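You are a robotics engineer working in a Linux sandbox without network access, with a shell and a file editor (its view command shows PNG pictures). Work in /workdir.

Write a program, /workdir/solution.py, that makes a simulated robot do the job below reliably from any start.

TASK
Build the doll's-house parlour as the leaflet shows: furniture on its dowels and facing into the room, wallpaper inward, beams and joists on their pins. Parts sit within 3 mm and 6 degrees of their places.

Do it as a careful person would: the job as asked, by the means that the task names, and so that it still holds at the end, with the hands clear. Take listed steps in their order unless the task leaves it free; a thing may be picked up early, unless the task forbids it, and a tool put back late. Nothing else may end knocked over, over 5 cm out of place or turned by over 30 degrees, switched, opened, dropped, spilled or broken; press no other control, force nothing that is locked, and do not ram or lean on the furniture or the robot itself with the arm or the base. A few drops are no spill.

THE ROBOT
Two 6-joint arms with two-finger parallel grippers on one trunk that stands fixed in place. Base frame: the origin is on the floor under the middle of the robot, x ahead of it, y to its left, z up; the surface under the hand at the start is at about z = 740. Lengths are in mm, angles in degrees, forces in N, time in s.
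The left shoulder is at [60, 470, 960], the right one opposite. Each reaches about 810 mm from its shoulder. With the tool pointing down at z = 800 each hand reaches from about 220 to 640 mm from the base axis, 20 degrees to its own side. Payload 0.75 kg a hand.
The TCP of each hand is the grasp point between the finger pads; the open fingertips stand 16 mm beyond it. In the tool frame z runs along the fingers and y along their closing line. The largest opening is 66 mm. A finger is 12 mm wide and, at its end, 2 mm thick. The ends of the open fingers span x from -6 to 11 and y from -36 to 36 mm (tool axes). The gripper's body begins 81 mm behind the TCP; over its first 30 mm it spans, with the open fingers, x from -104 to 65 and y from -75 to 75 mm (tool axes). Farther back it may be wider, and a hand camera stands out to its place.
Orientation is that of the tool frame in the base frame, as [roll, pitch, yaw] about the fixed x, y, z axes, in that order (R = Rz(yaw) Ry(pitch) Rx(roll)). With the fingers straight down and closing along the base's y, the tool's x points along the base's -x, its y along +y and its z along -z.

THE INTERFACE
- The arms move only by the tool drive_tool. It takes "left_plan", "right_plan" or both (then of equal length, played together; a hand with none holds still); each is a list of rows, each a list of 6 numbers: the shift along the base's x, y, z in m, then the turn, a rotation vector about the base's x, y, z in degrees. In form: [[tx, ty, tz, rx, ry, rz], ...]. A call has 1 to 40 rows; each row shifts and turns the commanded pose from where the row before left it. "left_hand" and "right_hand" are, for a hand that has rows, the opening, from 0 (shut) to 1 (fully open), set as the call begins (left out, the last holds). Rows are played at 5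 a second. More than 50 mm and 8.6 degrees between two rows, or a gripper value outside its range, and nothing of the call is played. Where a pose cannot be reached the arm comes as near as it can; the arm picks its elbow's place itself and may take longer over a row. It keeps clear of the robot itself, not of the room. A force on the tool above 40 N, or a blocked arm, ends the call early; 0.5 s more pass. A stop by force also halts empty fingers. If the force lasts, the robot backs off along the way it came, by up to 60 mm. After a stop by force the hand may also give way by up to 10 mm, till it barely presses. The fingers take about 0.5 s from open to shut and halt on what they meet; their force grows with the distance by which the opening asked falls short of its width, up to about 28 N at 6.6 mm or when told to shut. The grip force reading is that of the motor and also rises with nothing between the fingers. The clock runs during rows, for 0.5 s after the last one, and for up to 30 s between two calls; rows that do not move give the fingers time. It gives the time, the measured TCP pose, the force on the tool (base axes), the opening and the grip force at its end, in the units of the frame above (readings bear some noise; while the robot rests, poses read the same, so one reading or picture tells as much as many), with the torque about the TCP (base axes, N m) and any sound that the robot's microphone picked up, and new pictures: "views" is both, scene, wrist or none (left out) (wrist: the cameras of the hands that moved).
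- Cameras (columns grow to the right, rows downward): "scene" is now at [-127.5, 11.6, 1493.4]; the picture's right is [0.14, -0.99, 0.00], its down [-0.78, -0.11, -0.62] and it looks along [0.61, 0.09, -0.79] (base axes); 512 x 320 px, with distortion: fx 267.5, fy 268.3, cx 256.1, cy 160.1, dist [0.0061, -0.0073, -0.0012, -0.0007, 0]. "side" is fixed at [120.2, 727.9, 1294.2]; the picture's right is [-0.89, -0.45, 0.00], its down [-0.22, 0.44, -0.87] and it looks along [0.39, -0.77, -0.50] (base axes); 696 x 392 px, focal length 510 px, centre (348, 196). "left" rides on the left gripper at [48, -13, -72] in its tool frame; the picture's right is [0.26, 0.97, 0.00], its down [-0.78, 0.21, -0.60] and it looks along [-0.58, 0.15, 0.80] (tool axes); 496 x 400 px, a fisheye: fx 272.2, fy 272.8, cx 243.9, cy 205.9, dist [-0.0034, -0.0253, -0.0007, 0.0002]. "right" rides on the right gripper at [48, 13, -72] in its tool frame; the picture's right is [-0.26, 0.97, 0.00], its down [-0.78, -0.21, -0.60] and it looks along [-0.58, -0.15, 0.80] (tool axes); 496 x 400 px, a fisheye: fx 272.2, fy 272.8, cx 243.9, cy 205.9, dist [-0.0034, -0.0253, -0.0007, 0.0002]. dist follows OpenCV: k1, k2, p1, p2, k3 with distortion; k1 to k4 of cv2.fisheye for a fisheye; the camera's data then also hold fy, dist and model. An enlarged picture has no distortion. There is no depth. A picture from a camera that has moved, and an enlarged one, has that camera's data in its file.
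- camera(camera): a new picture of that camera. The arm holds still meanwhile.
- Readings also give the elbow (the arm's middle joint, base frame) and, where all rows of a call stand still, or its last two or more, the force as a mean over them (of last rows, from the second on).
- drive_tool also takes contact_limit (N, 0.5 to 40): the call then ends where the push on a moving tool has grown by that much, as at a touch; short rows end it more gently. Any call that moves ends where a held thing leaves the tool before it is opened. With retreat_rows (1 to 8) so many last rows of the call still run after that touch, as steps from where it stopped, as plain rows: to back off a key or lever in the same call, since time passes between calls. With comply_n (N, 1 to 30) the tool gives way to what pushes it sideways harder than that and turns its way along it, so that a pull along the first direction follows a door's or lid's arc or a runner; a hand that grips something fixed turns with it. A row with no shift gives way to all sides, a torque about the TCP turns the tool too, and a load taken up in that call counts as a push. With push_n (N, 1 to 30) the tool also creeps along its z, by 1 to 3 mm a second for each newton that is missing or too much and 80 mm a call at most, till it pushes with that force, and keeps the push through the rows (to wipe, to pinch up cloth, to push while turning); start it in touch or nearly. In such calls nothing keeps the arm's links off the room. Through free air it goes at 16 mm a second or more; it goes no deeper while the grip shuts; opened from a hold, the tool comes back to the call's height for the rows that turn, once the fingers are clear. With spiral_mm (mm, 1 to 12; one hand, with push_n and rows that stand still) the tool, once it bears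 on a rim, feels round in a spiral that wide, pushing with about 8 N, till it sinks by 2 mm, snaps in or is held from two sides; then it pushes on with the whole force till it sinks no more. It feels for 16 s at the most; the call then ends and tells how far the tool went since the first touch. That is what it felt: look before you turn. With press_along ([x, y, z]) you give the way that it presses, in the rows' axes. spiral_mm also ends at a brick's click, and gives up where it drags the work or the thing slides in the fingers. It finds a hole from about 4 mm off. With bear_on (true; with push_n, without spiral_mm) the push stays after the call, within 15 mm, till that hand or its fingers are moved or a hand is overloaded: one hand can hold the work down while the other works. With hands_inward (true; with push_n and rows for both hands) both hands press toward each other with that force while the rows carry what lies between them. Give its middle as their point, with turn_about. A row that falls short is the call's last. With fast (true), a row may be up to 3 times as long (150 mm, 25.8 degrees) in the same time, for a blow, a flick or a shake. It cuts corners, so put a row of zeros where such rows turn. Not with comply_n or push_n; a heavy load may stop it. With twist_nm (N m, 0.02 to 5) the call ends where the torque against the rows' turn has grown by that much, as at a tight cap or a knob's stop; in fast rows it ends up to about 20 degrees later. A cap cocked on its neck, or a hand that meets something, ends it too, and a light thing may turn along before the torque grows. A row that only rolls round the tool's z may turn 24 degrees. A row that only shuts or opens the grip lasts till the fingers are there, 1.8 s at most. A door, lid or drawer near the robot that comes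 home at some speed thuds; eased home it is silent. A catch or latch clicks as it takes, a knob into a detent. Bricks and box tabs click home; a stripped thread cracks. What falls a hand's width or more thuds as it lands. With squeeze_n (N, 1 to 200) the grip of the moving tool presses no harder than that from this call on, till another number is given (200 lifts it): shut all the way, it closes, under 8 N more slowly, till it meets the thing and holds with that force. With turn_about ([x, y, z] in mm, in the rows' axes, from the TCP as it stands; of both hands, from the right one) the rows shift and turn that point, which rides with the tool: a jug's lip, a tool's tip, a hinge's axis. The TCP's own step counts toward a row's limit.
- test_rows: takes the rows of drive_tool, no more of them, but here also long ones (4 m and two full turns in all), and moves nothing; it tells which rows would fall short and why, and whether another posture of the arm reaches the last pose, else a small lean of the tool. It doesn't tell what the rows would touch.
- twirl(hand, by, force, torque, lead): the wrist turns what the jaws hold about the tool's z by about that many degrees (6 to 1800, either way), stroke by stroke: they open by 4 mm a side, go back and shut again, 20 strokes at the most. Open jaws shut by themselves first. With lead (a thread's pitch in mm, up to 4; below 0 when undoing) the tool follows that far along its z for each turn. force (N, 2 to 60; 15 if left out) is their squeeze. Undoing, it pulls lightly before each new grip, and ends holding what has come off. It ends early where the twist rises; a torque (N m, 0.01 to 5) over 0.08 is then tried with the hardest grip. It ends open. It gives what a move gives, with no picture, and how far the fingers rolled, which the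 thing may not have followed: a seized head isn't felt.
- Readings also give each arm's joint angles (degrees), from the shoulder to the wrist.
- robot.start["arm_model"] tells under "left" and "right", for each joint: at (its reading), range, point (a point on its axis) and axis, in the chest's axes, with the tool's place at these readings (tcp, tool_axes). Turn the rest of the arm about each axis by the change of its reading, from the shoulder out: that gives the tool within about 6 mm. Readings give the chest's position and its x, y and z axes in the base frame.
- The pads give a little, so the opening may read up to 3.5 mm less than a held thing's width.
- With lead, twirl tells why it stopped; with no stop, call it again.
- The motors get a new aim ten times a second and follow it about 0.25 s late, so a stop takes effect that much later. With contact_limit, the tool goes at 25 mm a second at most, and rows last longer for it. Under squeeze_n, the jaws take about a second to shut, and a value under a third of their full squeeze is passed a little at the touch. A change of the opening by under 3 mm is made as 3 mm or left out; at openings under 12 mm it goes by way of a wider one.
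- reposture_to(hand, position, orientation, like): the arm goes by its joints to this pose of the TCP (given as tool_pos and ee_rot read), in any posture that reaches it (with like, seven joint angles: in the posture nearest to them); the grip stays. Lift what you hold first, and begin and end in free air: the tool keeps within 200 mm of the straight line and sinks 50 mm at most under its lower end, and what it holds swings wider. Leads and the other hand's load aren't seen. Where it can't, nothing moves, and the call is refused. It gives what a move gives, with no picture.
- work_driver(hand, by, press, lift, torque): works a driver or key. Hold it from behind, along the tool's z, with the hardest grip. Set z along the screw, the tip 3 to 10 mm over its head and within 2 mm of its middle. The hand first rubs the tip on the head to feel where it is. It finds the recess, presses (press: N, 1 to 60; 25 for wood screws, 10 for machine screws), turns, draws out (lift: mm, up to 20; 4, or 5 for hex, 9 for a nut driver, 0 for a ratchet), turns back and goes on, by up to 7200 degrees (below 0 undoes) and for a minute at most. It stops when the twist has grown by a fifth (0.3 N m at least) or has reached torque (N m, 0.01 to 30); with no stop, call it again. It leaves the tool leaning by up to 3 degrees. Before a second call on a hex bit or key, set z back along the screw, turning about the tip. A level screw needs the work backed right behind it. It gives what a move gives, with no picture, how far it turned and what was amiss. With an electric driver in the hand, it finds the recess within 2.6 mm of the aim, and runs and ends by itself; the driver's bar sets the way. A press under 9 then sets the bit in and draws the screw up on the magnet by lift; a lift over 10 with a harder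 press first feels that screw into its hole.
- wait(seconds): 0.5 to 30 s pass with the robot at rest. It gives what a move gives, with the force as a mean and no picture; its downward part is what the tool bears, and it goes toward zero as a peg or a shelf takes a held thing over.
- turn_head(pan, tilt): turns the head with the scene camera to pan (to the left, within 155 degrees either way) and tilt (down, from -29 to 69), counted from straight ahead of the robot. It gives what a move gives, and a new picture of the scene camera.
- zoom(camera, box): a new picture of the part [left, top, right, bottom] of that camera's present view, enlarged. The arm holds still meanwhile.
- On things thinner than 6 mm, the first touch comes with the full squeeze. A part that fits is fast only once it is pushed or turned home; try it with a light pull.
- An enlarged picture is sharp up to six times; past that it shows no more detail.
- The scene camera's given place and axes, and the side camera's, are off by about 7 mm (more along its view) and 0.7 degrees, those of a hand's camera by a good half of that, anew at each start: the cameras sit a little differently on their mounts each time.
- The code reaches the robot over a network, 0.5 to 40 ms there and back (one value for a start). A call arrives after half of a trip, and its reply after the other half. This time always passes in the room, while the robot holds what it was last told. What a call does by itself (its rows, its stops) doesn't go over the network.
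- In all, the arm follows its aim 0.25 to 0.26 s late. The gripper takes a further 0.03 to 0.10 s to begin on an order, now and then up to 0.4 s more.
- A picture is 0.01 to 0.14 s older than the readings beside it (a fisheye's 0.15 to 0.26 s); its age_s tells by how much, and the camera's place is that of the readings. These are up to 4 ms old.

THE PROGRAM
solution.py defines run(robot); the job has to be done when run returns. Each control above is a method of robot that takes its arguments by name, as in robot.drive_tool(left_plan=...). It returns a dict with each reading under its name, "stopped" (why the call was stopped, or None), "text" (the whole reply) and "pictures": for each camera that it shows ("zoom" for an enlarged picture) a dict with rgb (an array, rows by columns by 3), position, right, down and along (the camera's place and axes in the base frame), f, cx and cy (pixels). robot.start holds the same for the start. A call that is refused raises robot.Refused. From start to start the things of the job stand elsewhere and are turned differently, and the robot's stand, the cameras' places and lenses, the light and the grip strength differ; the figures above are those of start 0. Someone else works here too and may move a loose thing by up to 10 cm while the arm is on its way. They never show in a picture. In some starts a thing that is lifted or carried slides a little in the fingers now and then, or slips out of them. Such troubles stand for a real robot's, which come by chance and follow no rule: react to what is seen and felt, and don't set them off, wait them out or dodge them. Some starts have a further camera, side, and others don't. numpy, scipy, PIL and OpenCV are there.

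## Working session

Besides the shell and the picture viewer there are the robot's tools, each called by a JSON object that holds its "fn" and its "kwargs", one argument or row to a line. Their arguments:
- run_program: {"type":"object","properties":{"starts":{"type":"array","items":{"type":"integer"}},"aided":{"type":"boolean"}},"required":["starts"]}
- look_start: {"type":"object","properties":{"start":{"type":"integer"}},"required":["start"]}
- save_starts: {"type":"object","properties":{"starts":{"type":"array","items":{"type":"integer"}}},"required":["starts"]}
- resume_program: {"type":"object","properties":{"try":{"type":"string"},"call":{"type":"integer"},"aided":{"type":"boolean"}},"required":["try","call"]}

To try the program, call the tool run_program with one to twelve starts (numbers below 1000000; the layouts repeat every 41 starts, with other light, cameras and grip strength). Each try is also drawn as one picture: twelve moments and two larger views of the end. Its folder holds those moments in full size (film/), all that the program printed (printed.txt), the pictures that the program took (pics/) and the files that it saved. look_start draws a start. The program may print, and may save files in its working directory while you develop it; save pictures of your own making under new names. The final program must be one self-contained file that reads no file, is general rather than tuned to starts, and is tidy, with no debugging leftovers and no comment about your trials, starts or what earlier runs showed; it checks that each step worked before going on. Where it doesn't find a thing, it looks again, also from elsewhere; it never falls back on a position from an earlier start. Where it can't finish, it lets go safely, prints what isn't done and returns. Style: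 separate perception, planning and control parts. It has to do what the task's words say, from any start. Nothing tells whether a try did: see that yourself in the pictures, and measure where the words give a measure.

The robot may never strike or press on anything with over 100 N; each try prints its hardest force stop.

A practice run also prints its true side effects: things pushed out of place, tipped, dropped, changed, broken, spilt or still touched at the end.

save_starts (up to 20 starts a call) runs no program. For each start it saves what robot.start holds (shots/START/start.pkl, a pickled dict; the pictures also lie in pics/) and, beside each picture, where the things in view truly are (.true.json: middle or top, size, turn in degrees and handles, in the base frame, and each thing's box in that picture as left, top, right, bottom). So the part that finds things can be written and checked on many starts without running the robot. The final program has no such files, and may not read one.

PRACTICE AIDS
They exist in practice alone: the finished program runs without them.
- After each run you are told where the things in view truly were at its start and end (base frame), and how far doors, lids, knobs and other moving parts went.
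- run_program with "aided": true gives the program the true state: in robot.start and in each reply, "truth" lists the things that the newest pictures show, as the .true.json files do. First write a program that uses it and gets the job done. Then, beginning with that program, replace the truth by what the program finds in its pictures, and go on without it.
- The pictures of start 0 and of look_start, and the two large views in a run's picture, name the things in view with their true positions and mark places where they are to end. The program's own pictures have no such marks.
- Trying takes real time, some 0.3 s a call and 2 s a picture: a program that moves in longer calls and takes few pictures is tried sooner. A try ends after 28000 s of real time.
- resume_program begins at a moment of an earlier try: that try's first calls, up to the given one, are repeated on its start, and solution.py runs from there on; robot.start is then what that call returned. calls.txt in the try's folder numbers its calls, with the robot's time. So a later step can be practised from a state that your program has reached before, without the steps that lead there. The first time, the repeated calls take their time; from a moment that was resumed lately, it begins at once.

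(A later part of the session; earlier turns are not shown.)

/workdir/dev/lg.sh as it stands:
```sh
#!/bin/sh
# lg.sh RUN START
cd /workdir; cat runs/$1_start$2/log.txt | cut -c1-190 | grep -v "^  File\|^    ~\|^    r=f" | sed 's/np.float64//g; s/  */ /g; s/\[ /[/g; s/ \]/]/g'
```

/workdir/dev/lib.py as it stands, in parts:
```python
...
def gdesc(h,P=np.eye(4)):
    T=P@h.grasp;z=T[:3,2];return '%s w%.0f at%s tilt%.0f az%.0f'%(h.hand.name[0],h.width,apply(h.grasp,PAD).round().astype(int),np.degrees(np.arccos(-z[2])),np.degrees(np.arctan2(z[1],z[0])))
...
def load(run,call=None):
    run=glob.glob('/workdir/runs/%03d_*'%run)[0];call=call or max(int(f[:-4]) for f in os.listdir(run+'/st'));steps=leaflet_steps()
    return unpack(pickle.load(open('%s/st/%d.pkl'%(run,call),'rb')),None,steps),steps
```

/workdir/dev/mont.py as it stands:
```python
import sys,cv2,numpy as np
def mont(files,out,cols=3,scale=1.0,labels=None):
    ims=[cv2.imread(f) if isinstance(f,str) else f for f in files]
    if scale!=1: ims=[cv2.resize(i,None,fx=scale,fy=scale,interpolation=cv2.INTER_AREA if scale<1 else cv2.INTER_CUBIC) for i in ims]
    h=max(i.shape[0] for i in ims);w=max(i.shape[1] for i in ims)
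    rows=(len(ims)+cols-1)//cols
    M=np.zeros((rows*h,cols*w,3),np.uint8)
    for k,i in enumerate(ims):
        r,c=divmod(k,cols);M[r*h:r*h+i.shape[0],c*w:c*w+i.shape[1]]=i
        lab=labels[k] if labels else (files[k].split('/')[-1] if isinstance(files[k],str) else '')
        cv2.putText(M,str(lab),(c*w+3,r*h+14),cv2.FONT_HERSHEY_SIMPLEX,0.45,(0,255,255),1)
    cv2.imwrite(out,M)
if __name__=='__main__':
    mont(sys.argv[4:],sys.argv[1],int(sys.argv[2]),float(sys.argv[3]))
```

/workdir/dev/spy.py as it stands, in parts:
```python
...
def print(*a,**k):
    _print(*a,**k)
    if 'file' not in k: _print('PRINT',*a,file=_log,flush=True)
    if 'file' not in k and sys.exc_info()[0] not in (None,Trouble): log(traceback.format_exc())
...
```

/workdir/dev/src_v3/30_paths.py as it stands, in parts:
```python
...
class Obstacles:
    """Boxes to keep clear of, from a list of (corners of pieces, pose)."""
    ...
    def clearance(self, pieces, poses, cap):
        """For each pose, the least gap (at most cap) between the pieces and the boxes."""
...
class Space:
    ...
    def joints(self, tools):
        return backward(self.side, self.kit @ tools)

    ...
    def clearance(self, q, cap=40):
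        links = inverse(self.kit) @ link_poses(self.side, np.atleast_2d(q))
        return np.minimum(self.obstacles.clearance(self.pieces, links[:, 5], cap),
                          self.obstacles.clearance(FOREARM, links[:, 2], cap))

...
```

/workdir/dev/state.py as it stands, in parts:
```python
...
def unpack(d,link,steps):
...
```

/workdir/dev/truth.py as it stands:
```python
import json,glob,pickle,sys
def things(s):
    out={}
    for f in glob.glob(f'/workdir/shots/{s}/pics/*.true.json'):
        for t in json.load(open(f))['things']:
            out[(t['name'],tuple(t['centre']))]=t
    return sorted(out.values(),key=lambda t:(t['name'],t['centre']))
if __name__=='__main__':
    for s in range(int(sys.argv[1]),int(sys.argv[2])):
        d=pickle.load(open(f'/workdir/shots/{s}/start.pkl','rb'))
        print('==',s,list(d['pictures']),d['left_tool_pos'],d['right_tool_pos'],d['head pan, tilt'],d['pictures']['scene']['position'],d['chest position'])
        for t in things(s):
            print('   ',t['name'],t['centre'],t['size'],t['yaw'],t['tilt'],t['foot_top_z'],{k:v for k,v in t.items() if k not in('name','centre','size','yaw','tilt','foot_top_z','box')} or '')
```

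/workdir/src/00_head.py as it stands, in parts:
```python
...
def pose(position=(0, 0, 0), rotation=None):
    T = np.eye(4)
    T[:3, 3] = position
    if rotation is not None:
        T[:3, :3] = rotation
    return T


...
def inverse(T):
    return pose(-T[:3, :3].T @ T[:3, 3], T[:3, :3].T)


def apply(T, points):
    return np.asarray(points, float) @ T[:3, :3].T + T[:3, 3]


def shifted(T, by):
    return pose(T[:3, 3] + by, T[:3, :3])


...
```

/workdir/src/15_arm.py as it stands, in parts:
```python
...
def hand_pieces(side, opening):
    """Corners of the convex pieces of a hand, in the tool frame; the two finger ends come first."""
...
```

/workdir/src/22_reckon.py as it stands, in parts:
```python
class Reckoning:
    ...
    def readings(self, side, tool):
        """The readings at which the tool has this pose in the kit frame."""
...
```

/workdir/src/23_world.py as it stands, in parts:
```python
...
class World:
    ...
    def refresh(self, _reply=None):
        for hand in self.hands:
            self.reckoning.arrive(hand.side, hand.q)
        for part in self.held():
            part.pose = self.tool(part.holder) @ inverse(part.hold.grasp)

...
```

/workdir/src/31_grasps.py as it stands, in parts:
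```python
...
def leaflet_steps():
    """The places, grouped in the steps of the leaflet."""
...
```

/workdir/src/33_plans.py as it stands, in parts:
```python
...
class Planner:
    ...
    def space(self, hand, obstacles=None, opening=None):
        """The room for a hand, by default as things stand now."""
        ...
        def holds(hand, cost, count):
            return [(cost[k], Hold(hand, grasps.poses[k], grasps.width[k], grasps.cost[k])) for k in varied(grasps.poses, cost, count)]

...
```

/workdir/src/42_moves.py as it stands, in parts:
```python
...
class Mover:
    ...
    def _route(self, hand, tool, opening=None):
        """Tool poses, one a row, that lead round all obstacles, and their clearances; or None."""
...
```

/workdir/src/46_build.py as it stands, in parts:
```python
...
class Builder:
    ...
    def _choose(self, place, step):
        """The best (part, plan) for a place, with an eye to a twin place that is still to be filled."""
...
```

View /workdir/v/a.png

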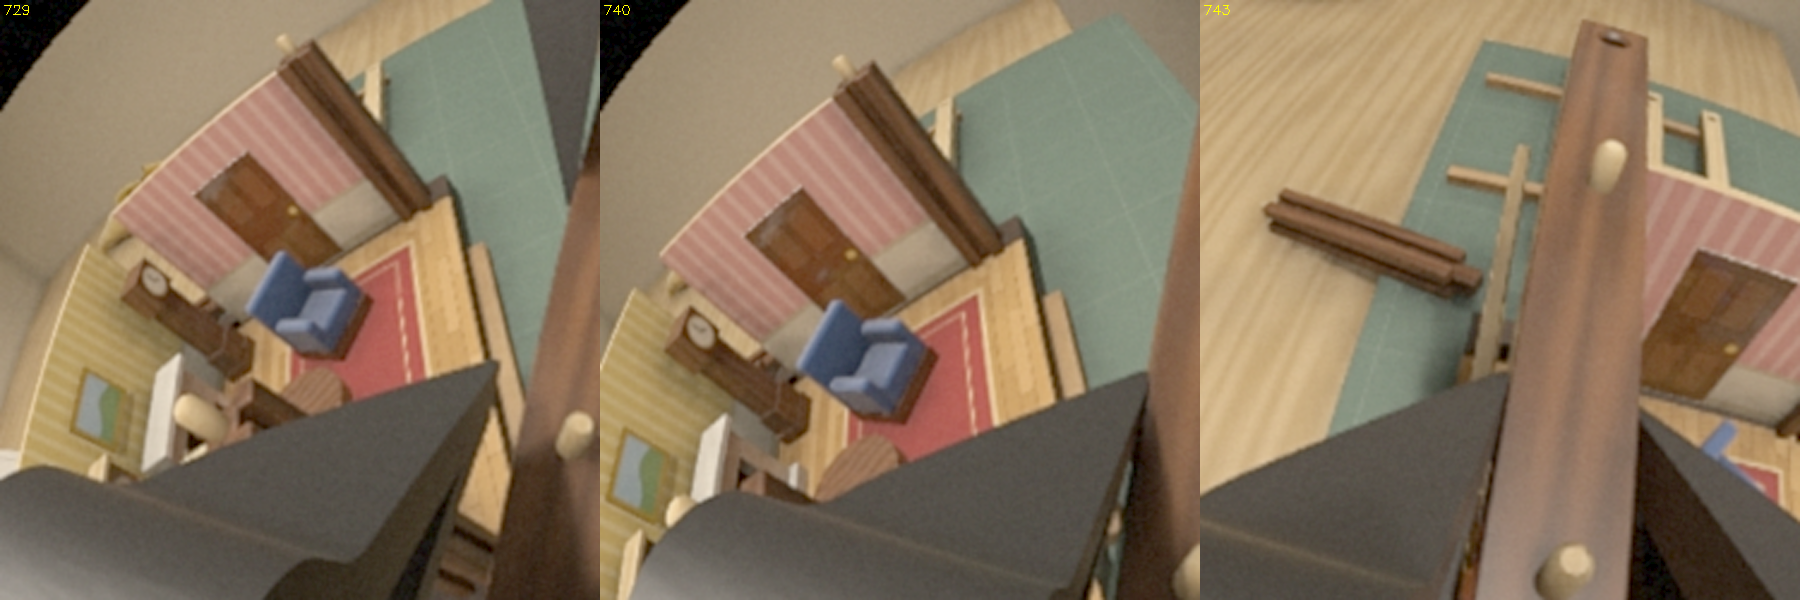

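```bash
cd /workdir; cat dev/state.py; cat src/31_grasps.py | head -120; head -c 1500 runs/037_start50/pics/725_right.json
```

```text
# ---------------- dump and restore of the program's state ----------------
def pack(B,steps):
    w=B.world;places=[p for s in steps for p in s];vd=lambda v:{k:x for k,x in v.__dict__.items() if k not in('masks',)}
    return dict(reck=w.reckoning.__dict__,hands=[{k:x for k,x in h.__dict__.items() if k!='link'} for h in w.hands],
      parts=[dict(name=p.name,pose=p.pose,holds=[{**h.__dict__,'hand':h.hand.name} for h in [p.hold] if h],place=places.index(p.place) if p.place else None) for p in w.parts],
      bench=w.bench.pose,failures=[B.planner.failures[h] for h in w.hands],
      head=vd(B.eyes.head_view),mounts=[B.eyes.mounts.get(h) for h in w.hands],lenses=[vd(B.eyes.lenses[h]) if h in B.eyes.lenses else None for h in w.hands])
def unpack(d,link,steps):
    def mk(cls,x): o=cls.__new__(cls);o.__dict__.update(x);return o
    hands=[mk(Hand,{**h,'link':link}) for h in d['hands']];w=World(d['reck']['first_kit'],hands);w.reckoning.__dict__.update(d['reck'])
    places=[p for s in steps for p in s];w.bench.pose=d.get('bench',np.eye(4))
    for x in d['parts']:
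        p=Part(x['name'],x['pose']);byname={h.name:h for h in hands}
        if 'holds' in x: p.hold=next((mk(Hold,{**h,'hand':byname[h['hand']]}) for h in x['holds']),None)
        elif x['holder']: p.hold=Hold(byname[x['holder']],inverse(x['grip']),x['hold']['width'],x['hold']['weakness'])
        p.place=None if x['place'] is None else places[x['place']]
        if p.place: p.place.part=p
        w.parts.append(p)
    e=Eyes(link,w,mk(View,{**d['head'],'masks':[]}))
    for h,m,l in zip(hands,d['mounts'],d['lenses']):
        if l: e.mounts[h],e.lenses[h]=m,mk(View,{**l,'masks':[]})
    if link: link.listeners+=[h.read for h in hands]+[w.refresh]
    B=Builder(w,e);B.planner.failures=dict(zip(hands,d.get('failures',[[],[]])))
    return B


# ======================================================================================
# Planning: where the parts go, and how they can be held
# ======================================================================================

class Place:
    """Where a part of some kind belongs.

    Entry is how far above its seat it begins to engage, early how far above the seat it may
    be let go (being guided by then), and aside how it is steered round things on its way down.
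    """

    def __init__(self, kind, at, entry, early=0, aside=0 * X):
        self.kind, self.pose, self.entry, self.early, self.aside = kind, at, entry, early, aside
        self.part = None

    def suits(self, at, leniency=1.0):
        """Whether a part at some pose lies closely enough."""
        turns, middle = self.pose @ SYMMETRIES[self.kind], SHAPES[self.kind].middle
        angle = min(np.linalg.norm(gap(turned, at)[3:]) for turned in turns) if self.kind != "table" else lean_of(at)
        off = apply(at, middle) - apply(self.pose, middle)
        return np.linalg.norm([*off[:2], max(off[2], 0)]) < 2.6 * leniency and angle < 4.5 * leniency

    def takes(self, part):
        """Count a part as set here, if it suits."""
        if self.suits(part.pose):
            self.part, part.place = part, self
        return self.part is part


def leaflet_steps():
    """The places, grouped in the steps of the leaflet."""
    def on_dowels(kind, x, y, yaw):
        return Place(kind, upright(x, y, FLOOR_TOP, yaw), 6.5)

    def in_slots(kind, x, y, yaw, aside=0 * X):
        return Place(kind, upright(x, y, FLOOR_TOP, yaw), POST_HEIGHT, 40, aside)

    eaves = FLOOR_TOP + POST_HEIGHT
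    return [[on_dowels("fireplace", 52, 0, -90), on_dowels("dresser", 52, 61, -90), on_dowels("clock", 53, -63, -90)],
            [on_dowels("table", -18, 32, -90), on_dowels("armchair", -14, -42, -125)],
            [Place("post", upright(x, y, FLOOR_TOP, -90), 11) for x, y in SOCKETS],
            [in_slots("long wall", 65, 0, -90, 1.8 * X)],
            [in_slots("window wall", 0, 100, 0), in_slots("door wall", 0, -100, 180)],
            [Place("beam", upright(x, 0, eaves, -90), 11, 5) for x in (65, -65)],
            [Place("joist", upright(0, y, eaves + BEAM_HEIGHT, 0), 9.4, 3) for y in (36, -36)]]


PAD_POINTS = np.array([(x, 0, z) for x in np.linspace(-1, 8, 7) for z in np.linspace(-0.5, 13.5, 10)])


class Pinch:
    """A block of a part, in some frame, on whose two faces across one axis the pads can bear."""

    def __init__(self, axis, xs, ys, zs, frame=None, cost=0.0):
        self.axis, self.spans, self.cost = axis, np.sort([xs, ys, zs], axis=1), cost
        self.frame = np.eye(4) if frame is None else frame
        self.width, self.tiny = np.ptp(self.spans[axis]), np.ptp(self.spans, axis=1).max() < 10

    def weakness(self, tools):
        """For tool poses in the part's frame: a cost for how little of the pads bears, infinite if it is too little."""
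        tools, margin = inverse(self.frame) @ tools, 0.3 + 3 * np.eye(3)[self.axis]
        pads = PAD_POINTS @ tools[:, :3, :3].transpose(0, 2, 1) + tools[:, None, :3, 3]
        bears = ((pads > self.spans[:, 0] - margin) & (pads < self.spans[:, 1] + margin)).all(2)
        count = bears.sum(1) + 1e-9
        spread = np.linalg.norm(PAD_POINTS - (bears @ PAD_POINTS / count[:, None])[:, None], axis=2)
        strength = (spread * bears).sum(1) / count
        good = (count > 7.5) & (strength > 1.5) if self.tiny else (count > 13) & (strength > 2.3)
        return np.where(good & (np.abs(tools[:, self.axis, 1]) > 0.97),
                        self.cost + 0.8 * (5 - strength) + 1.5 * (1 - count / len(PAD_POINTS)), np.inf)


def by_faces(xs, ys, zs, axes=(0, 1)):
    return [Pinch(axis, xs, ys, zs) for axis in axes]


def by_corners(xs, ys, zs):
    """Pinches on two opposite upright edges of a block."""
    angle, half = np.degrees(np.arctan2(np.ptp(ys), np.ptp(xs))), np.hypot(np.ptp(xs), np.ptp(ys)) / 2
    return [Pinch(0, both(half), both(2.5), zs, upright(np.mean(xs), np.mean(ys), 0, yaw), 2.5) for yaw in both(angle)]


def by_pin(x, radius, zs):
    return [Pinch(0, both(radius), both(radius), zs, upright(x, 0, 0, yaw), 3.0) for yaw in range(-45, 46, 15)]


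def wall_pinches(half, clear):
    return [Pinch(1, both(half), both(2), (90, 107.6))] + [Pinch(1, (clear * s, half * s), both(2), (0, 107.6)) for s in (-1, 1)]


PINCHES = {
    "clock": [p for block in ((both(9.9), both(6.8), (64.4, 84.9)), (both(7.4), (-5.2, 6.2), (22, 64.4)))
              for p in by_faces(*block) + by_corners(*block)],
    "fireplace": by_faces(both(26), (-4.9, 8.9), (8.2, 48.2), [0]) + by_corners(both(26), (-4.9, 8.9), (8.2, 48.2))
                 + by_faces(both(28), both(8.95), (48.2, 51.8))
                 + [Pinch(1, (16 * s, 26 * s), (-4.9, 8.9), (8.2, 48.2)) for s in (-1, 1)]
                 + [p for xs in ((-26, -16), (16, 26)) for p in by_corners(xs, (-4.9, 8.9), (8.2, 38.2))],
    "dresser": [Pinch(0, both(23), (-1.8, 8.9), (36, 79)), Pinch(1, both(23), (-1.8, 8.9), (36, 76)),
                Pinch(1, both(23), (-4.85, 8.9), (76.2, 78.9))] + by_faces(both(23), both(8.9), (0, 36))
               + by_corners(both(23), (-1.8, 8.9), (36, 76)) + by_corners(both(23), both(8.9), (0, 36)),
    "armchair": [Pinch(0, both(16.8), both(15), (0, 27)), Pinch(0, both(16.8), (9.7, 15.3), (20, 43)),
                 Pinch(1, both(16), (9.2, 15.8), (28, 43))],
    "table": [Pinch(0, both(21), both(3), (26, 33)), Pinch(0, both(13.65), both(3), (0, 7.9)),
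              Pinch(2, (8, 20), both(8), (26, 33))],
    "post": [Pinch(0, both(8.75), both(8.75), (0, POST_HEIGHT))],
    "long wall": wall_pinches(94.3, 64), "door wall": wall_pinches(59.2, 29), "window wall": wall_pinches(59.2, 29),
    "beam": by_faces((0, 108.8), both(9), (0, BEAM_HEIGHT), (1, 2)) + by_pin(36, 2.35, (BEAM_HEIGHT, BEAM_HEIGHT + 8.8)),
    "joist": by_faces((0, 74), both(6.5), (0, 8.7), (1, 2)),
    "post rack": [Pinch(0, -145 + both(16), 272 + both(96), (1, 14))],
    "rails": [Pinch(1, (-45, 40), y + both(3.9), (1, 7.8)) for y in (-330, -220.3)]}


def weakness_of(kind, tools, width):
    """A cost for each of some grasps of one width, which allows for the part sliding down a little."""
    def least(poses):
        return np.min([pinch.weakness(turned @ poses) for pinch in PINCHES[kind] if abs(pinch.width - width) < 4.5
                       for turned in (SYMMETRIES[kind] if len(tools) == 1 else [np.eye(4)])], 0).clip(max=9)

    return 0.7 * least(tools) + 0.2 * least(pose(5 * Z) @ tools) + 0.1 * least(pose(10 * Z) @ tools)
{"position": [644.4, -293.8, 895.6], "right": [0.956, -0.2478, -0.1573], "down": [-0.2362, -0.9676, 0.0889], "along": [-0.1742, -0.0478, -0.9835], "f": 272.2, "cx": 243.9, "cy": 205.9, "fy": 272.8, "dist": [-0.0034, -0.0253, -0.0007, 0.0002], "model": "fisheye", "age_s": 0.235}
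```

```bash
cd /workdir; cat src/23_world.py src/27_finder.py
```

```text
class Hold:
    """A hand's grasp on a part, as the tool's pose in the part's frame."""

    def __init__(self, hand, grasp, width, weakness):
        self.hand, self.grasp, self.width, self.weakness = hand, grasp, width, weakness

    @property
    def opening(self):
        return min(self.width + PLAY, FULL_OPENING)

    @property
    def gripping(self):
        return self.hand.opening > max(self.width - 6, 0.8)


class Part(Body):
    """A loose part: where it is, how it is held, and which place it fills."""

    def __init__(self, kind, at):
        super().__init__(kind, SHAPES[kind], at)
        self.hold, self.place = None, None
        self.feet = np.array([(x, 0, self.shape.low[2]) for x in (self.shape.low[0], self.shape.high[0])])

    @property
    def holder(self):
        return self.hold and self.hold.hand

    @property
    def corners(self):
        return apply(self.pose, self.shape.points)

    @property
    def on_bench(self):
        return self.corners[:, 2].min() < BENCH_TOP / 2


class World:
    """What is known of the bench and the arms, in the kit frame. The mat can slide, so the bench has a pose too."""

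    def __init__(self, kit, hands):
        self.reckoning, self.hands, self.parts = Reckoning(kit), hands, []
        self.bench = Body("bench", BENCH_SHAPE)
        self.fixtures = FIXTURES + [self.bench]

    def shift_kit(self, M):
        """Take in that the mat has slid by a motion, with all that is on it."""
        self.reckoning.shift_kit(M)
        for thing in [self.bench] + [part for part in self.parts if part.on_bench]:
            thing.pose = inverse(M) @ thing.pose
        self.refresh()

    def tool(self, hand):
        return self.reckoning.tool(hand.side, hand.q)

    def links(self, hand):
        bend, shift = self.reckoning.errors(hand.side, hand.q)
        return inverse(self.reckoning.kit) @ pose(shift) @ link_poses(hand.side, hand.q + bend)

    def other(self, hand):
        return next(h for h in self.hands if h is not hand)

    def load(self, hand):
        return next((part for part in self.parts if part.holder is hand), None)

    def held(self):
        return [part for part in self.parts if part.hold]

    def loose(self):
        return [part for part in self.parts if not part.hold and not part.place]

    def besides(self, *things):
        """The fixtures and the parts, but for some."""
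        return [thing for thing in self.fixtures + self.parts if thing not in things]

    def vacant(self, slot):
        return all(np.linalg.norm(gap(slot, part.pose)[:3] * (1, 0.4, 1)) > 15 for part in self.parts)

    def unseat(self, part):
        if part.place:
            part.place.part, part.place = None, None

    def forget(self, part):
        self.unseat(part)
        self.parts.remove(part)

    def refresh(self, _reply=None):
        for hand in self.hands:
            self.reckoning.arrive(hand.side, hand.q)
        for part in self.held():
            part.pose = self.tool(part.holder) @ inverse(part.hold.grasp)

    def put(self, part, at):
        """Give a part a new pose. If it is held, it rides with the hand from there on."""
        part.pose = at
        if part.hold:
            part.hold.grasp = inverse(at) @ self.tool(part.holder)

    def finger_masks(self, hand, tool=None):
        tool = self.tool(hand) if tool is None else tool
        return [Body("finger", FINGER_MASKS[s], tool @ pose((0, s * hand.opening / 2, 0))) for s in (-1, 1)]

    def arm_masks(self, hand):
        links = self.links(hand)
        return (self.finger_masks(hand) + [Body("palm", PALM_MASKS[hand.side], links[5])]
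                + [Body("link", shape, links[k]) for k, shape in LINK_MASKS.items()])


STANDING = spread_of((2.5, 2.5, 0.7), (1, 2, 4))
SEATED = spread_of((1, 1, 2), 1.5)
WALLS, TIMBERS = ("door wall", "window wall", "long wall"), ("beam", "joist")

# What each slot of the racks and rails may hold, in the order in which the head sees them.
SLOTS = ([[("post", upright(-145, y, 14, -90))] for y in (194, 246, 298, 350)]
         + [[(kind, upright(x, 272, 0, yaw)) for yaw in (-90, 90) for kind in WALLS] for x in (-45, 25, 95)]
         + [[(kind, upright(x, -275, 7.8, -90))] for kind, x in (("joist", -37), ("joist", 6), ("beam", 54), ("beam", 102))])

# The parts of the kit, those first that are least easily taken for others.
INVENTORY = {"long wall": 1, "door wall": 1, "window wall": 1, "table": 1, "fireplace": 1, "beam": 2,
             "post": 4, "clock": 1, "armchair": 1, "joist": 2, "dresser": 1}


def flipped(shape, at):
    """The poses of a part turned over or about, in which it may look much the same."""
    return [at @ motion(np.r_[0, 0, 0, 180 * axis], shape.middle) for axis in (X, Y, Z)]


def rarity(at):
    """What speaks against a pose: parts mostly stand, sometimes lie, and seldom stand on their heads."""
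    return 8 * (lean_of(at) > 25) + 30 * (lean_of(at) > 150)


class Sighting:
    """What a Fit says of a part: that it shows clearly, or is absent, or (hidden, or faint) neither."""

    def __init__(self, fit):
        self.clear = fit is not None and fit.backing > 4 and fit.share > 0.55
        self.absent = fit is not None and (fit.backing < -3 or fit.backing > 4 and fit.share < 0.4)


class Finder:
    """Finds the parts, and notices when one has gone from where it was."""

    SURE, LIKELY = 1.1, 0.45

    def __init__(self, world, eyes):
        self.world, self.eyes = world, eyes

    def missing(self):
        return [kind for kind, count in INVENTORY.items()
                for _ in range(count - sum(part.name == kind for part in self.world.parts))]

    def overview(self):
        return [self.eyes.from_head(brick((-240, 150), ys, (0, 60))) for ys in ((-650, -100), (-270, 270), (100, 650))]

    def _fit_best(self, part, views, guesses):
        """Fit a part at some (bonus, pose, doubt), and leave it at the best if the views back that. Returns its Fit."""
        before, fitted = part.pose, []
        for bonus, part.pose, doubt in guesses:
            at, fit = self.eyes.try_fit(part, views, doubt)
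            if fit:
                fitted.append((bonus + fit.worth, at, fit))
        _, at, fit = max(fitted, key=lambda entry: entry[0], default=(0, before, None))
        self.world.put(part, at if fit and fit.backing > 4 else before)
        return fit

    def locate(self, part, views, doubt, rivals=(), flips=False):
        """Measure a part. Returns a Sighting.

        Some rivals, as (pose, doubt), are tried too, and so is the part turned about or over,
        if flips are asked for and one of them looks likelier.
        """
        guesses = [(12, part.pose, doubt)] + [(0, *rival) for rival in rivals]
        if flips:
            evidence, poses = [Evidence(view, self.world.besides(part)) for view in views], [part.pose] + flipped(part.shape, part.pose)
            scores = [sum(e.test(part.shape, at, 3, 1.4)[0] for e in evidence) for at in poses]
            guesses += [(0, at, STANDING) for score, at in zip(scores, poses) if score > scores[0] + 0.15]
        return Sighting(self._fit_best(part, views, guesses))

    def _adopt(self, evidence, kind, poses):
        """Take a part into the world at the best of some poses, if the picture backs it well enough."""
        part = Part(kind, poses[0])
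        poses = poses + [twin for at in poses if lean_of(at) > 150 for twin in flipped(part.shape, at)[:2]]
        guesses = [(40 * evidence.test(part.shape, at, 2, 1)[0] - rarity(at), at, STANDING) for at in poses]
        fit = self._fit_best(part, [evidence.view], guesses)
        if not fit or fit.backing < 8 or evidence.test(part.shape, part.pose)[0] < self.LIKELY:
            return None
        self.world.parts.append(part)
        return part

    def check_slots(self):
        racks, rails = (self.eyes.from_head(brick(*span)) for span in (((-165, 100), (175, 370), (0, 120)), ((-50, 120), (-390, -160), (0, 20))))
        for slot in SLOTS:
            tried = {kind: [] for kind, _ in slot if kind in self.missing()}
            if not tried or not self.world.vacant(slot[0][1]):
                continue
            evidence = Evidence(racks if slot[0][1][1, 3] > 0 else rails, self.world.besides())
            for kind, at in slot:
                ways = itertools.product(range(-96, 97, 12), (-8, -4, 0, 4, 8)) if kind in TIMBERS else [(0, 0)]
                if kind in tried:
                    tried[kind] += [evidence.test(SHAPES[kind], at @ upright(along, 0, 0, yaw), 8, 1.5) for along, yaw in ways]
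            kind = max(tried, key=lambda k: max(score for score, _ in tried[k]))
            poses = [at for _, at in distinct(kind, tried[kind], 2)]
            if kind in TIMBERS:
                poses += [rest for at in poses for rest in settled(SHAPES[kind], at, self.world.fixtures, 12)]
            self._adopt(evidence, kind, poses)

    def search(self, kind, views):
        """Look for one part in some views, and take it into the world if it is found."""
        shape, ground = SHAPES[kind], self.world.besides()
        spots = [(*spot, evidence) for evidence in (Evidence(view, ground) for view in views) for spot in evidence.spots(shape, 4)]
        tried, best = [], (0, None, None)
        for strength, spot, evidence in sorted(spots, key=lambda s: -s[0]):
            if len(tried) < 5 and best[0] < self.SURE and strength > 0.12 and all(np.linalg.norm(spot - s) > 0.45 * shape.radius for s in tried):
                tried.append(spot)
                guesses = evidence.guesses(kind, spot, ground)
                if guesses and guesses[0][0] > best[0]:
                    best = guesses[0][0], guesses, evidence
        score, guesses, evidence = best
        if score < 0.6 * self.LIKELY:
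            return None
        middle = apply(guesses[0][1], shape.middle)
        if not evidence.view.fisheye:
            evidence = Evidence(self.eyes.from_head(middle + np.array(brick(*[both(shape.radius)] * 3))), ground)
        if score < self.SURE:
            guesses = distinct(kind, guesses + evidence.guesses(kind, middle, ground), 7)
        return self._adopt(evidence, kind, [at for _, at in guesses])

    def find_missing(self, views):
        found = [self.search(kind, views) for kind in self.missing()]
        return [part for part in found if part]

    def gone(self, parts, views):
        """Those of some parts that the views show gone from where they were, or out of their places."""
        fits = [self.eyes.try_fit(part, views, SEATED if part.place else STANDING / 3) for part in parts]
        return [part for part, (at, fit) in zip(parts, fits)
                if fit and fit.size > 18 and (fit.backing < -3 or fit.backing > 4 and part.place and not part.place.suits(at, 1.5))]
```

```bash
cd /workdir/dev; cat > t1.py <<'E'
from lib import *
steps=leaflet_steps();B=unpack(pickle.load(open('/workdir/runs/037_start50/st/664.pkl','rb')),None,steps)
w,P,M=B.world,B.planner,B.mover
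place=steps[5][0];place.part=None
part,plan=B._choose(place,steps[5]);print(part.pose[:3,3],[gdesc(h) for h in plan.holds],plan.cost)
hold=plan.holds[0];h=hold.hand
tool=shifted(part.pose@hold.grasp,28*Z)@pose(-4*Z)
h.q=w.reckoning.readings(h.side,tool);h.opening=16.6;part.hold=hold;w.refresh()
plan=P.plan(part,place);print([gdesc(h) for h in plan.holds],plan.meetings[0][:3,3])
way,clear=M._route(h,plan.meetings[0]@hold.grasp)
sp=P.space(h);post=[p for p in w.parts if p.name=='post' and p.pose[0,3]>0 and p.pose[1,3]<0][0]
ob=Obstacles([(post.shape.blocks,post.pose)])
for T,c in zip(way,clear):
    at=T@inverse(hold.grasp);print(T[:3,3].round(),'%.0f'%c,apply(at,part.feet).round().tolist(),'post: beam %.0f hand %.0f'%(ob.clearance(part.shape.blocks,at[None],99)[0],ob.clearance(hand_pieces(h.side,17),T[None],99)[0]),sp.joints(T).round())
E
OMP_NUM_THREADS=1 python3 t1.py
```

```text
[ 101.53 -275.18    7.74] ['r w18 at[32  0  8] tilt30 az180', 'l w18 at[-18   0   5] tilt60 az-0'] 11.30780500798129
['r w18 at[32  0  8] tilt30 az180', 'l w18 at[-18   0   5] tilt60 az-0'] [-142.85   94.98  103.07]
[ 101. -341.   96.] 40 [[101.0, -195.0, 82.0], [100.0, -412.0, 84.0]] post: beam 86 hand 99 [ 5. 53. 51. 30. 75. 87.]
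[  96. -332.  107.] 40 [[76.0, -188.0, 86.0], [107.0, -402.0, 99.0]] post: beam 78 hand 99 [ 7. 51. 52. 28. 75. 80.]
[  89. -316.  113.] 40 [[45.0, -179.0, 80.0], [114.0, -383.0, 110.0]] post: beam 67 hand 99 [10. 49. 54. 24. 73. 71.]
[  83. -301.  118.] 40 [[17.0, -177.0, 73.0], [120.0, -362.0, 123.0]] post: beam 69 hand 99 [12. 47. 56. 21. 72. 62.]
[  76. -286.  125.] 40 [[-8.0, -180.0, 66.0], [123.0, -338.0, 136.0]] post: beam 86 hand 99 [15. 45. 57. 18. 70. 53.]
[  68. -271.  132.] 40 [[-29.0, -187.0, 59.0], [124.0, -312.0, 150.0]] post: beam 99 hand 99 [18. 43. 59. 15. 68. 44.]
[  61. -257.  139.] 35 [[-44.0, -197.0, 54.0], [121.0, -285.0, 165.0]] post: beam 99 hand 99 [20. 41. 61. 11. 67. 36.]
[  54. -245.  146.] 33 [[-53.0, -208.0, 51.0], [116.0, -261.0, 177.0]] post: beam 99 hand 99 [23. 40. 63.  9. 66. 28.]
[  47. -233.  153.] 34 [[-58.0, -220.0, 49.0], [109.0, -236.0, 189.0]] post: beam 99 hand 99 [25. 38. 64.  6. 64. 20.]
[  39. -221.  160.] 33 [[-59.0, -232.0, 50.0], [98.0, -212.0, 200.0]] post: beam 99 hand 99 [27. 36. 66.  3. 63. 13.]
[  31. -209.  169.] 37 [[-55.0, -244.0, 54.0], [84.0, -186.0, 211.0]] post: beam 94 hand 92 [29. 35. 67.  0. 61.  5.]
[  21. -195.  178.] 40 [[-46.0, -255.0, 62.0], [65.0, -159.0, 222.0]] post: beam 85 hand 83 [32. 33. 69. -3. 60. -4.]
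[  11. -181.  189.] 40 [[-33.0, -262.0, 73.0], [43.0, -134.0, 232.0]] post: beam 88 hand 79 [ 35.  31.  71.  -6.  58. -13.]
[   2. -167.  185.] 40 [[-18.0, -265.0, 76.0], [21.0, -111.0, 225.0]] post: beam 83 hand 75 [ 37.  31.  72.  -9.  57. -22.]
[  -7. -153.  181.] 40 [[0.0, -262.0, 82.0], [-2.0, -90.0, 215.0]] post: beam 75 hand 63 [ 40.  31.  73. -13.  56. -31.]
[ -16. -138.  177.] 37 [[18.0, -252.0, 91.0], [-27.0, -73.0, 205.0]] post: beam 67 hand 61 [ 43.  31.  74. -16.  55. -40.]
[ -26. -124.  174.] 31 [[34.0, -237.0, 100.0], [-50.0, -60.0, 195.0]] post: beam 67 hand 67 [ 45.  31.  75. -19.  53. -48.]
[ -35. -112.  172.] 26 [[47.0, -219.0, 110.0], [-70.0, -51.0, 186.0]] post: beam 63 hand 72 [ 47.  32.  75. -21.  52. -55.]
[ -42. -102.  170.] 20 [[55.0, -201.0, 119.0], [-85.0, -46.0, 179.0]] post: beam 55 hand 79 [ 49.  32.  76. -24.  52. -61.]
[-49. -94. 168.] 16 [[60.0, -184.0, 126.0], [-98.0, -43.0, 173.0]] post: beam 46 hand 85 [ 50.  32.  76. -25.  51. -66.]
[-54. -87. 167.] 14 [[64.0, -169.0, 131.0], [-108.0, -40.0, 168.0]] post: beam 36 hand 90 [ 51.  32.  77. -27.  50. -70.]
[-60. -80. 166.] 15 [[66.0, -152.0, 137.0], [-118.0, -39.0, 164.0]] post: beam 25 hand 99 [ 53.  32.  77. -28.  50. -74.]
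[-67. -73. 165.] 16 [[67.0, -132.0, 143.0], [-129.0, -37.0, 159.0]] post: beam 16 hand 99 [ 54.  32.  78. -30.  49. -78.]
[-72. -67. 164.] 13 [[66.0, -116.0, 148.0], [-136.0, -37.0, 155.0]] post: beam 13 hand 99 [ 55.  32.  78. -31.  49. -82.]
[-77. -61. 164.] 12 [[65.0, -101.0, 152.0], [-143.0, -37.0, 152.0]] post: beam 12 hand 99 [ 56.  32.  78. -32.  48. -85.]
[-82. -55. 163.] 16 [[62.0, -84.0, 156.0], [-150.0, -36.0, 149.0]] post: beam 16 hand 99 [ 57.  32.  79. -34.  48. -88.]
[-94. -44. 162.] 36 [[54.0, -51.0, 163.0], [-162.0, -37.0, 143.0]] post: beam 43 hand 99 [ 59.  32.  79. -36.  47. -95.]
[-109.  -28.  160.] 40 [[36.0, -5.0, 169.0], [-177.0, -38.0, 137.0]] post: beam 82 hand 99 [  61.   32.   80.  -39.   45. -104.]
[-123.  -16.  159.] 26 [[16.0, 31.0, 172.0], [-186.0, -38.0, 134.0]] post: beam 99 hand 99 [  63.   33.   81.  -42.   45. -111.]
[-132.   -8.  158.] 21 [[1.0, 54.0, 173.0], [-192.0, -39.0, 133.0]] post: beam 99 hand 99 [  65.   33.   81.  -43.   44. -116.]
[-144.    2.  157.] 33 [[-22.0, 82.0, 172.0], [-198.0, -38.0, 131.0]] post: beam 99 hand 99 [  67.   33.   82.  -46.   43. -122.]
[-156.   10.  156.] 24 [[-45.0, 106.0, 170.0], [-204.0, -37.0, 131.0]] post: beam 99 hand 99 [  68.   33.   83.  -48.   42. -127.]
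[-168.   19.  155.] 29 [[-70.0, 129.0, 167.0], [-208.0, -36.0, 132.0]] post: beam 99 hand 99 [  70.   33.   83.  -50.   41. -133.]
[-185.   30.  153.] 40 [[-107.0, 155.0, 160.0], [-214.0, -32.0, 134.0]] post: beam 99 hand 99 [  72.   33.   84.  -52.   40. -140.]
[-196.   43.  146.] 40 [[-137.0, 179.0, 146.0], [-215.0, -24.0, 131.0]] post: beam 99 hand 99 [  73.   35.   84.  -55.   39. -147.]
[-163.   61.  111.] 40 [[-104.0, 196.0, 111.0], [-182.0, -6.0, 95.0]] post: beam 99 hand 99 [  70.   43.   76.  -55.   37. -149.]
```

```bash
cd /workdir; dev/lg.sh 037 66 | grep -n "PART dresser" | head -1; dev/lg.sh 037 66 | awk '/PART dresser/{f=1} /PART clock/{f=0} f' | cut -c1-170 | head -90
```

```text
78:PART dresser c65 cpu 61 wall 269
PART dresser c65 cpu 61 wall 269
 plan dresser 13.6 ['r w46 at[0 -6 26] tilt30 az84'] PARK [-160. -40. 0.] 4.9s
 look r [0.24 -0.06 0.98 0.08 0.02 0.04] sd [0.85 0.64 0.75 0.19 0.23 0.11]
 travel r err [1.05 -0.91 0.06 -0.23 -0.42 0.09] q [-30. 26. 118. 37. 55. 39.] t 155 c69
 look r [-1.29 1.48 0.49 0.11 0.18 0.13] sd [0.71 0.6 0.78 0.2 0.23 0.15]
 fit#26 dresser free d [0. 0.4 0. -0.3 -0.3 -0.2] ('sh 0.72 b306', [117, 104]) at [-174.4 -417.5 -1.1] lean 89.7 yaw 173.7 ERR [-0.5 0.3 0.2] tilt 90/90 yaw 174/174
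 glide r by [1. 9.9 -17.7] err [-0.6 0.9 -0.7 0.1 0. 0.2] F [0. -1. -0.] op 59.3
 look r [0.61 -0.29 -0.02 0.1 -0.02 -0.09] sd [0.61 0.51 0.71 0.2 0.23 0.14]
 fit#27 dresser free d [-0.1 0.2 -0.2 -0.1 -0.4 -0.] ('sh 0.66 b145', [124]) at [-174.5 -417.3 -1.3] lean 89.7 yaw 173.7 ERR [-0.7 0.5 -0.] tilt 90/90 yaw 174/174
 glide r by [0.5 6.4 -11.6] err [-1.5 1.2 1. 0. 0.2 0.2] F [-1. 1. 1.] op 59.3
 look r [0.09 -0.11 0.14 0.06 -0.04 0.] sd [0.55 0.45 0.65 0.2 0.22 0.13]
 fit#28 dresser free d [0. 0. -0.1 0. 0. -0.] ('sh 0.60 b89', [118]) at [-174.4 -417.3 -1.3] lean 89.7 yaw 173.7 ERR [-0.6 0.5 -0.1] tilt 90/90 yaw 174/174
 glide r by [1.4 -1. -1.2] err [-1.1 0.6 1. -0. 0.1 0.3] F [-0. 1. 0.] op 59.3
 look r [-0.03 0.02 0. 0.07 -0.01 -0.03] sd [0.54 0.44 0.61 0.2 0.22 0.13]
 fit#29 dresser free d [0. 0. -0.1 0.1 0. 0.] ('sh 0.59 b80', [116]) at [-174.4 -417.3 -1.4] lean 89.8 yaw 173.7 ERR [-0.6 0.5 -0.2] tilt 90/90 yaw 174/174
 open r 0 -> 44.8 grip 20.1 F [-1. 1. 0.]
 open r 0 -> 44.8 grip 20.1 F [0. -0. 0.]
 closed right 46.0 44.8 c75
 glide r by [-0.2 -2. 31.5] err [-0.4 0.5 -0.8 0.1 0.2 0.] F [1. -0. -0.] op 44.8
 look r [-0.4 -0.05 -0.17 0.08 0.09 -0.01] sd [0.65 0.48 0.63 0.18 0.22 0.12]
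 fit#30 dresser held d [0.3 0.5 1.1 0.4 0.4 0.] ('sh 0.62 b164', [110, 51]) at [-176.4 -418.1 30.2] lean 90.3 yaw 173.9 ERR [-0.4 -0.3 0.] tilt 90/90 yaw 174/174
 plan dresser 12.3 ['r w46 at[0 -7 25] tilt30 az84', 'l w18 at[16 0 3] tilt140 az-90', 'r w47 at[-1 7 69] tilt50 az13'] 0.7s
 travel r err [-2. 2.7 -1.74 -0.3 0.09 0.16] q [25. 55. 53. 58. 83. -5.] t 173 c78
 travel l err [4.94 4.2 1.65 0.06 0.07 0.1] q [63. 44. 83. -97. 34. -17.] t 178 c79
 look l [2.61 3.93 -2.7 1.28 0.26 0.38] sd [0.34 0.46 0.39 0.12 0.1 0.07]
 look r [1.88 -0.77 -0.81 -0.63 -0.4 -0.2] sd [0.34 0.37 0.34 0.1 0.1 0.08]
 fit#31 dresser held d [-0. 0.8 -1. 0.2 0.5 0.5] ('sh 0.77 b494', [133, 41, 105]) at [-104.1 11.6 107.3] lean 84.3 yaw -85.3 ERR [0.3 -0. 0.2] tilt 84/84 yaw -85/-85
 glide l by [9.4 -17.3 -9.3] err [0.2 -1.4 -0.2 -0. -0.3 -0.] F [2. -3. -0.] op 31.9
 fit#32 dresser held d [-0.4 0.1 -0.1 -0.2 -0.2 -0.] ('sh 0.86 b120', [56]) at [-103.9 11.5 107.5] lean 84.1 yaw -85.2 ERR [0.4 -0.2 0.6] tilt 84/84 yaw -85/-85
 glide l by [11.3 -4.1 -5.4] err [-0.6 0.9 -1.9 0.3 0.2 0.] F [0. 1. 0.] op 31.9
 fit#33 dresser held d [0.1 0.1 -0. 0.2 0.1 0.2] ('sh 0.82 b206', [102]) at [-103.7 11.5 107.6] lean 84.1 yaw -85.0 ERR [0.6 -0.1 0.6] tilt 84/84 yaw -85/-85
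 glide l by [0.5 -0.8 1.3] err [0.1 -3.1 4.2 -0.6 -0.4 -0.2] F [2. -3. -0.] op 31.9
 fit#34 dresser held d [-0.1 -0.2 -0. -0.6 -0.1 -0.2] ('sh 0.87 b135', [57]) at [-103.7 11.2 107.7] lean 84.0 yaw -85.2 ERR [-0.4 -0.5 -0.2] tilt 84/84 yaw -85/-85
 glide l by [-0.3 3.2 -5.] err [-1.9 -0.9 -0.9 0. 0.1 -0.2] F [-1. 1. -1.] op 31.9
 fit#35 dresser held d [0.1 0.2 -0.1 0.7 0. 0.2] ('sh 0.82 b185', [98]) at [-103.5 11.3 107.7] lean 84.1 yaw -85.0 ERR [-0.2 -0.4 -0.2] tilt 84/84 yaw -85/-85
 open l 0 -> 17.5 grip 20.0 F [-0. -0. 1.]
 open l 0 -> 17.5 grip 20.0 F [-0. 0. -0.]
 closed left 17.8 17.5 c87
 open r 56.0 -> 55.9 grip 0.0 F [2. 1. -2.]
 glide r by [18. -31.8 26.2] err [0.8 -1.3 -0.2 0. 0.1 -0.1] F [-0. -0. -0.] op 55.9
 fit#36 dresser held d [0.1 -0. 0.3 1.2 0.3 0.2] ('sh 0.82 b665', [114, 99, 122]) at [-103. 11.2 108.5] lean 84.5 yaw -85.6 ERR [0.4 0.5 0.3] tilt 85/85 yaw -86/-86
 plan dresser 7.4 ['l w18 at[17 0 1] tilt65 az-29', 'r w47 at[-1 7 69] tilt50 az13'] 0.3s
 travel l err [-1.78 -0.68 -0.91 0.05 0.19 -0.26] q [67. 62. 49. -90. 40. -71.] t 201 c94
 look r [-0.14 0.49 0.4 -0.09 0.41 0.21] sd [0.73 0.53 0.58 0.08 0.14 0.07]
 travel r err [0.66 -2.03 -0.29 0.05 -0.06 -0.11] q [5. 43. 80. 83. 93. 115.] t 209 c96
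 look r [-0.01 0.13 0.12 0.06 -0.01 0.07] sd [0.63 0.51 0.69 0.08 0.16 0.08]
 look l [-0.17 0.18 -2.53 0.22 0.2 0.02] sd [0.47 0.51 0.5 0.07 0.1 0.1]
 fit#37 dresser held d [0.5 -0.3 0.2 -0.5 0.1 -0.1] ('sh 0.82 b632', [98, 81, 119]) at [-120.3 -76.5 160.7] lean 64.1 yaw -30.2 ERR [0.6 -0.2 -0.] tilt 64/64 yaw -30/-30
 glide r by [-4.8 20.9 -3.9] err [0.3 1.4 0.6 -0. -0.2 -0.1] F [3. 0. -1.] op 61.2
 look r [-0.37 0.07 0.25 0.07 0.02 0.15] sd [0.58 0.56 0.65 0.08 0.15 0.08]
 fit#38 dresser held d [-0. -0.2 -0.8 -0.6 -0.2 0.1] ('sh 0.85 b203', [98]) at [-120.4 -76.6 160.3] lean 63.6 yaw -30.9 ERR [0.5 -0.1 -1.2] tilt 64/64 yaw -31/-30
 glide r by [-3.4 12.2 -2.8] err [-0.2 0.5 2.4 0.3 -0.2 -0.] F [2. 0. -1.] op 61.2
 look r [0.4 -0.05 -0.31 -0.01 -0.03 -0.07] sd [0.54 0.54 0.63 0.08 0.14 0.08]
 fit#39 dresser held d [0. 0.1 -0. 0.2 -0.1 0.1] ('sh 0.74 b108', [77]) at [-120.5 -76.5 160.2] lean 63.7 yaw -30.5 ERR [0.3 -0. -1.3] tilt 64/64 yaw -30/-30
 glide r by [-0.4 -0.4 -2.3] err [0.1 0.2 1.8 0. -0.2 -0.1] F [-2. 0. 0.] op 61.2
 look r [0.01 -0.06 -0.16 -0.01 -0.02 -0.03] sd [0.52 0.52 0.6 0.08 0.14 0.07]
 fit#40 dresser held d [-0. -0.1 -0.1 0.1 -0.1 -0.] ('sh 0.71 b96', [75]) at [-120.5 -76.6 160.1] lean 63.6 yaw -30.3 ERR [0.4 -0.1 -1.3] tilt 64/64 yaw -30/-30
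 glide r by [-0.1 -0.3 -1.6] err [0. 0.1 -0.4 -0. 0.1 -0.] F [-2. -0. 1.] op 61.2
 look r [0.05 0.06 -0.12 -0.02 -0. 0.02] sd [0.5 0.5 0.58 0.08 0.13 0.07]
 fit#41 dresser held d [0.1 -0.1 -0.1 -0.1 -0. -0.] ('sh 0.72 b103', [75]) at [-120.4 -76.7 160.2] lean 63.5 yaw -30.5 ERR [0.4 -0.2 -1.2] tilt 64/64 yaw -30/-30
 open r 0 -> 45.2 grip 19.9 F [-2. -0. 1.]
 open r 0 -> 45.2 grip 20.4 F [-1. -0. 0.]
 closed right 47.2 45.2 c104
 open l 27.8 -> 27.4 grip 0.2 F [1. -4. -1.]
 glide l by [-38.5 20.8 10.7] err [0.3 0.8 2.4 -0.4 0. -0.2] F [0. -0. -0.] op 27.4
 look r [0.08 0.04 -0.03 -0. 0.01 -0.] sd [0.48 0.49 0.56 0.07 0.13 0.07]
 look l [-0.03 -0.15 0.14 0.06 -0.01 0.01] sd [0.45 0.47 0.53 0.07 0.09 0.09]
 fit#42 dresser held d [0.1 0. 1.7 0.4 1. -0.5] ('sh 0.78 b403', [67, 66, 74]) at [-120.1 -76.7 161.6] lean 64.6 yaw -31.2 ERR [-0.1 -0.6 -0.5] tilt 65/65 yaw -31/-31
 plan dresser 2.2 ['r w47 at[-1 8 68] tilt81 az104'] 0.1s
 fit dresser [52. 61. 18.] c109
 look r [-0.51 -0.07 -0.52 0.1 0.11 -0.04] sd [0.51 0.48 0.52 0.11 0.12 0.08]
 travel r err [-1.19 -1.79 -1.64 0.08 0.17 0.1] q [44. 59. 45. -38. 39. -127.] t 242 c112
 fit#43 dresser held d [0. -0.7 -0.2 -0.4 -0.1 -0.1] ('sh 0.71 b177', [84, 11]) at [50.6 58.5 35.2] lean 0.5 yaw -89.9 ERR [0.8 -0.2 -0.4] tilt 0/0 yaw -90/-90
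PRINT At the dresser: no clear way for the left hand
 KIT True moved [-0.13 0.05 0.03] at [-0. 0.08 0.03] F 0 0 c114
RECOVER c114
 open l 37.4 -> 37.6 grip 0.1 F [-0. 2. 0.]
PRINT While looking round: no clear way back for the left hand
PART dresser c115 cpu 75 wall 377
 plan dresser 2.2 ['r w47 at[-1 8 68] tilt49 az13'] 0.4s
 fit dresser [52. 61. 18.] c115
 travel r err [0.04 -0.48 0.49 -0.08 0.05 -0.13] q [45. 60. 44. -37. 40. -128.] t 247 c116
 look r [-0.44 -0.52 -1.88 -0.03 0.17 -0.08] sd [0.33 0.24 0.24 0.07 0.09 0.05]
 fit#44 dresser held d [-0.5 0.3 -0.5 0.5 0.1 0.1] ('sh 0.68 b156', [85, 6]) at [50.9 60.2 35.6] lean 0.5 yaw -90.2 ERR [-0.9 -2. -2.9] tilt 1/0 yaw -90/-90
 rec3 dresser BAD 
PRINT At the dresser: no clear way for the left hand
 KIT True moved [-0.01 -0.01 -0.] at [-0.01 0.07 0.03] F 0 0 c118
RECOVER c118
 open l 47.6 -> 47.5 grip 0.1 F [-0. 1. 0.]
PRINT While looking round: no clear way back for the left hand
```

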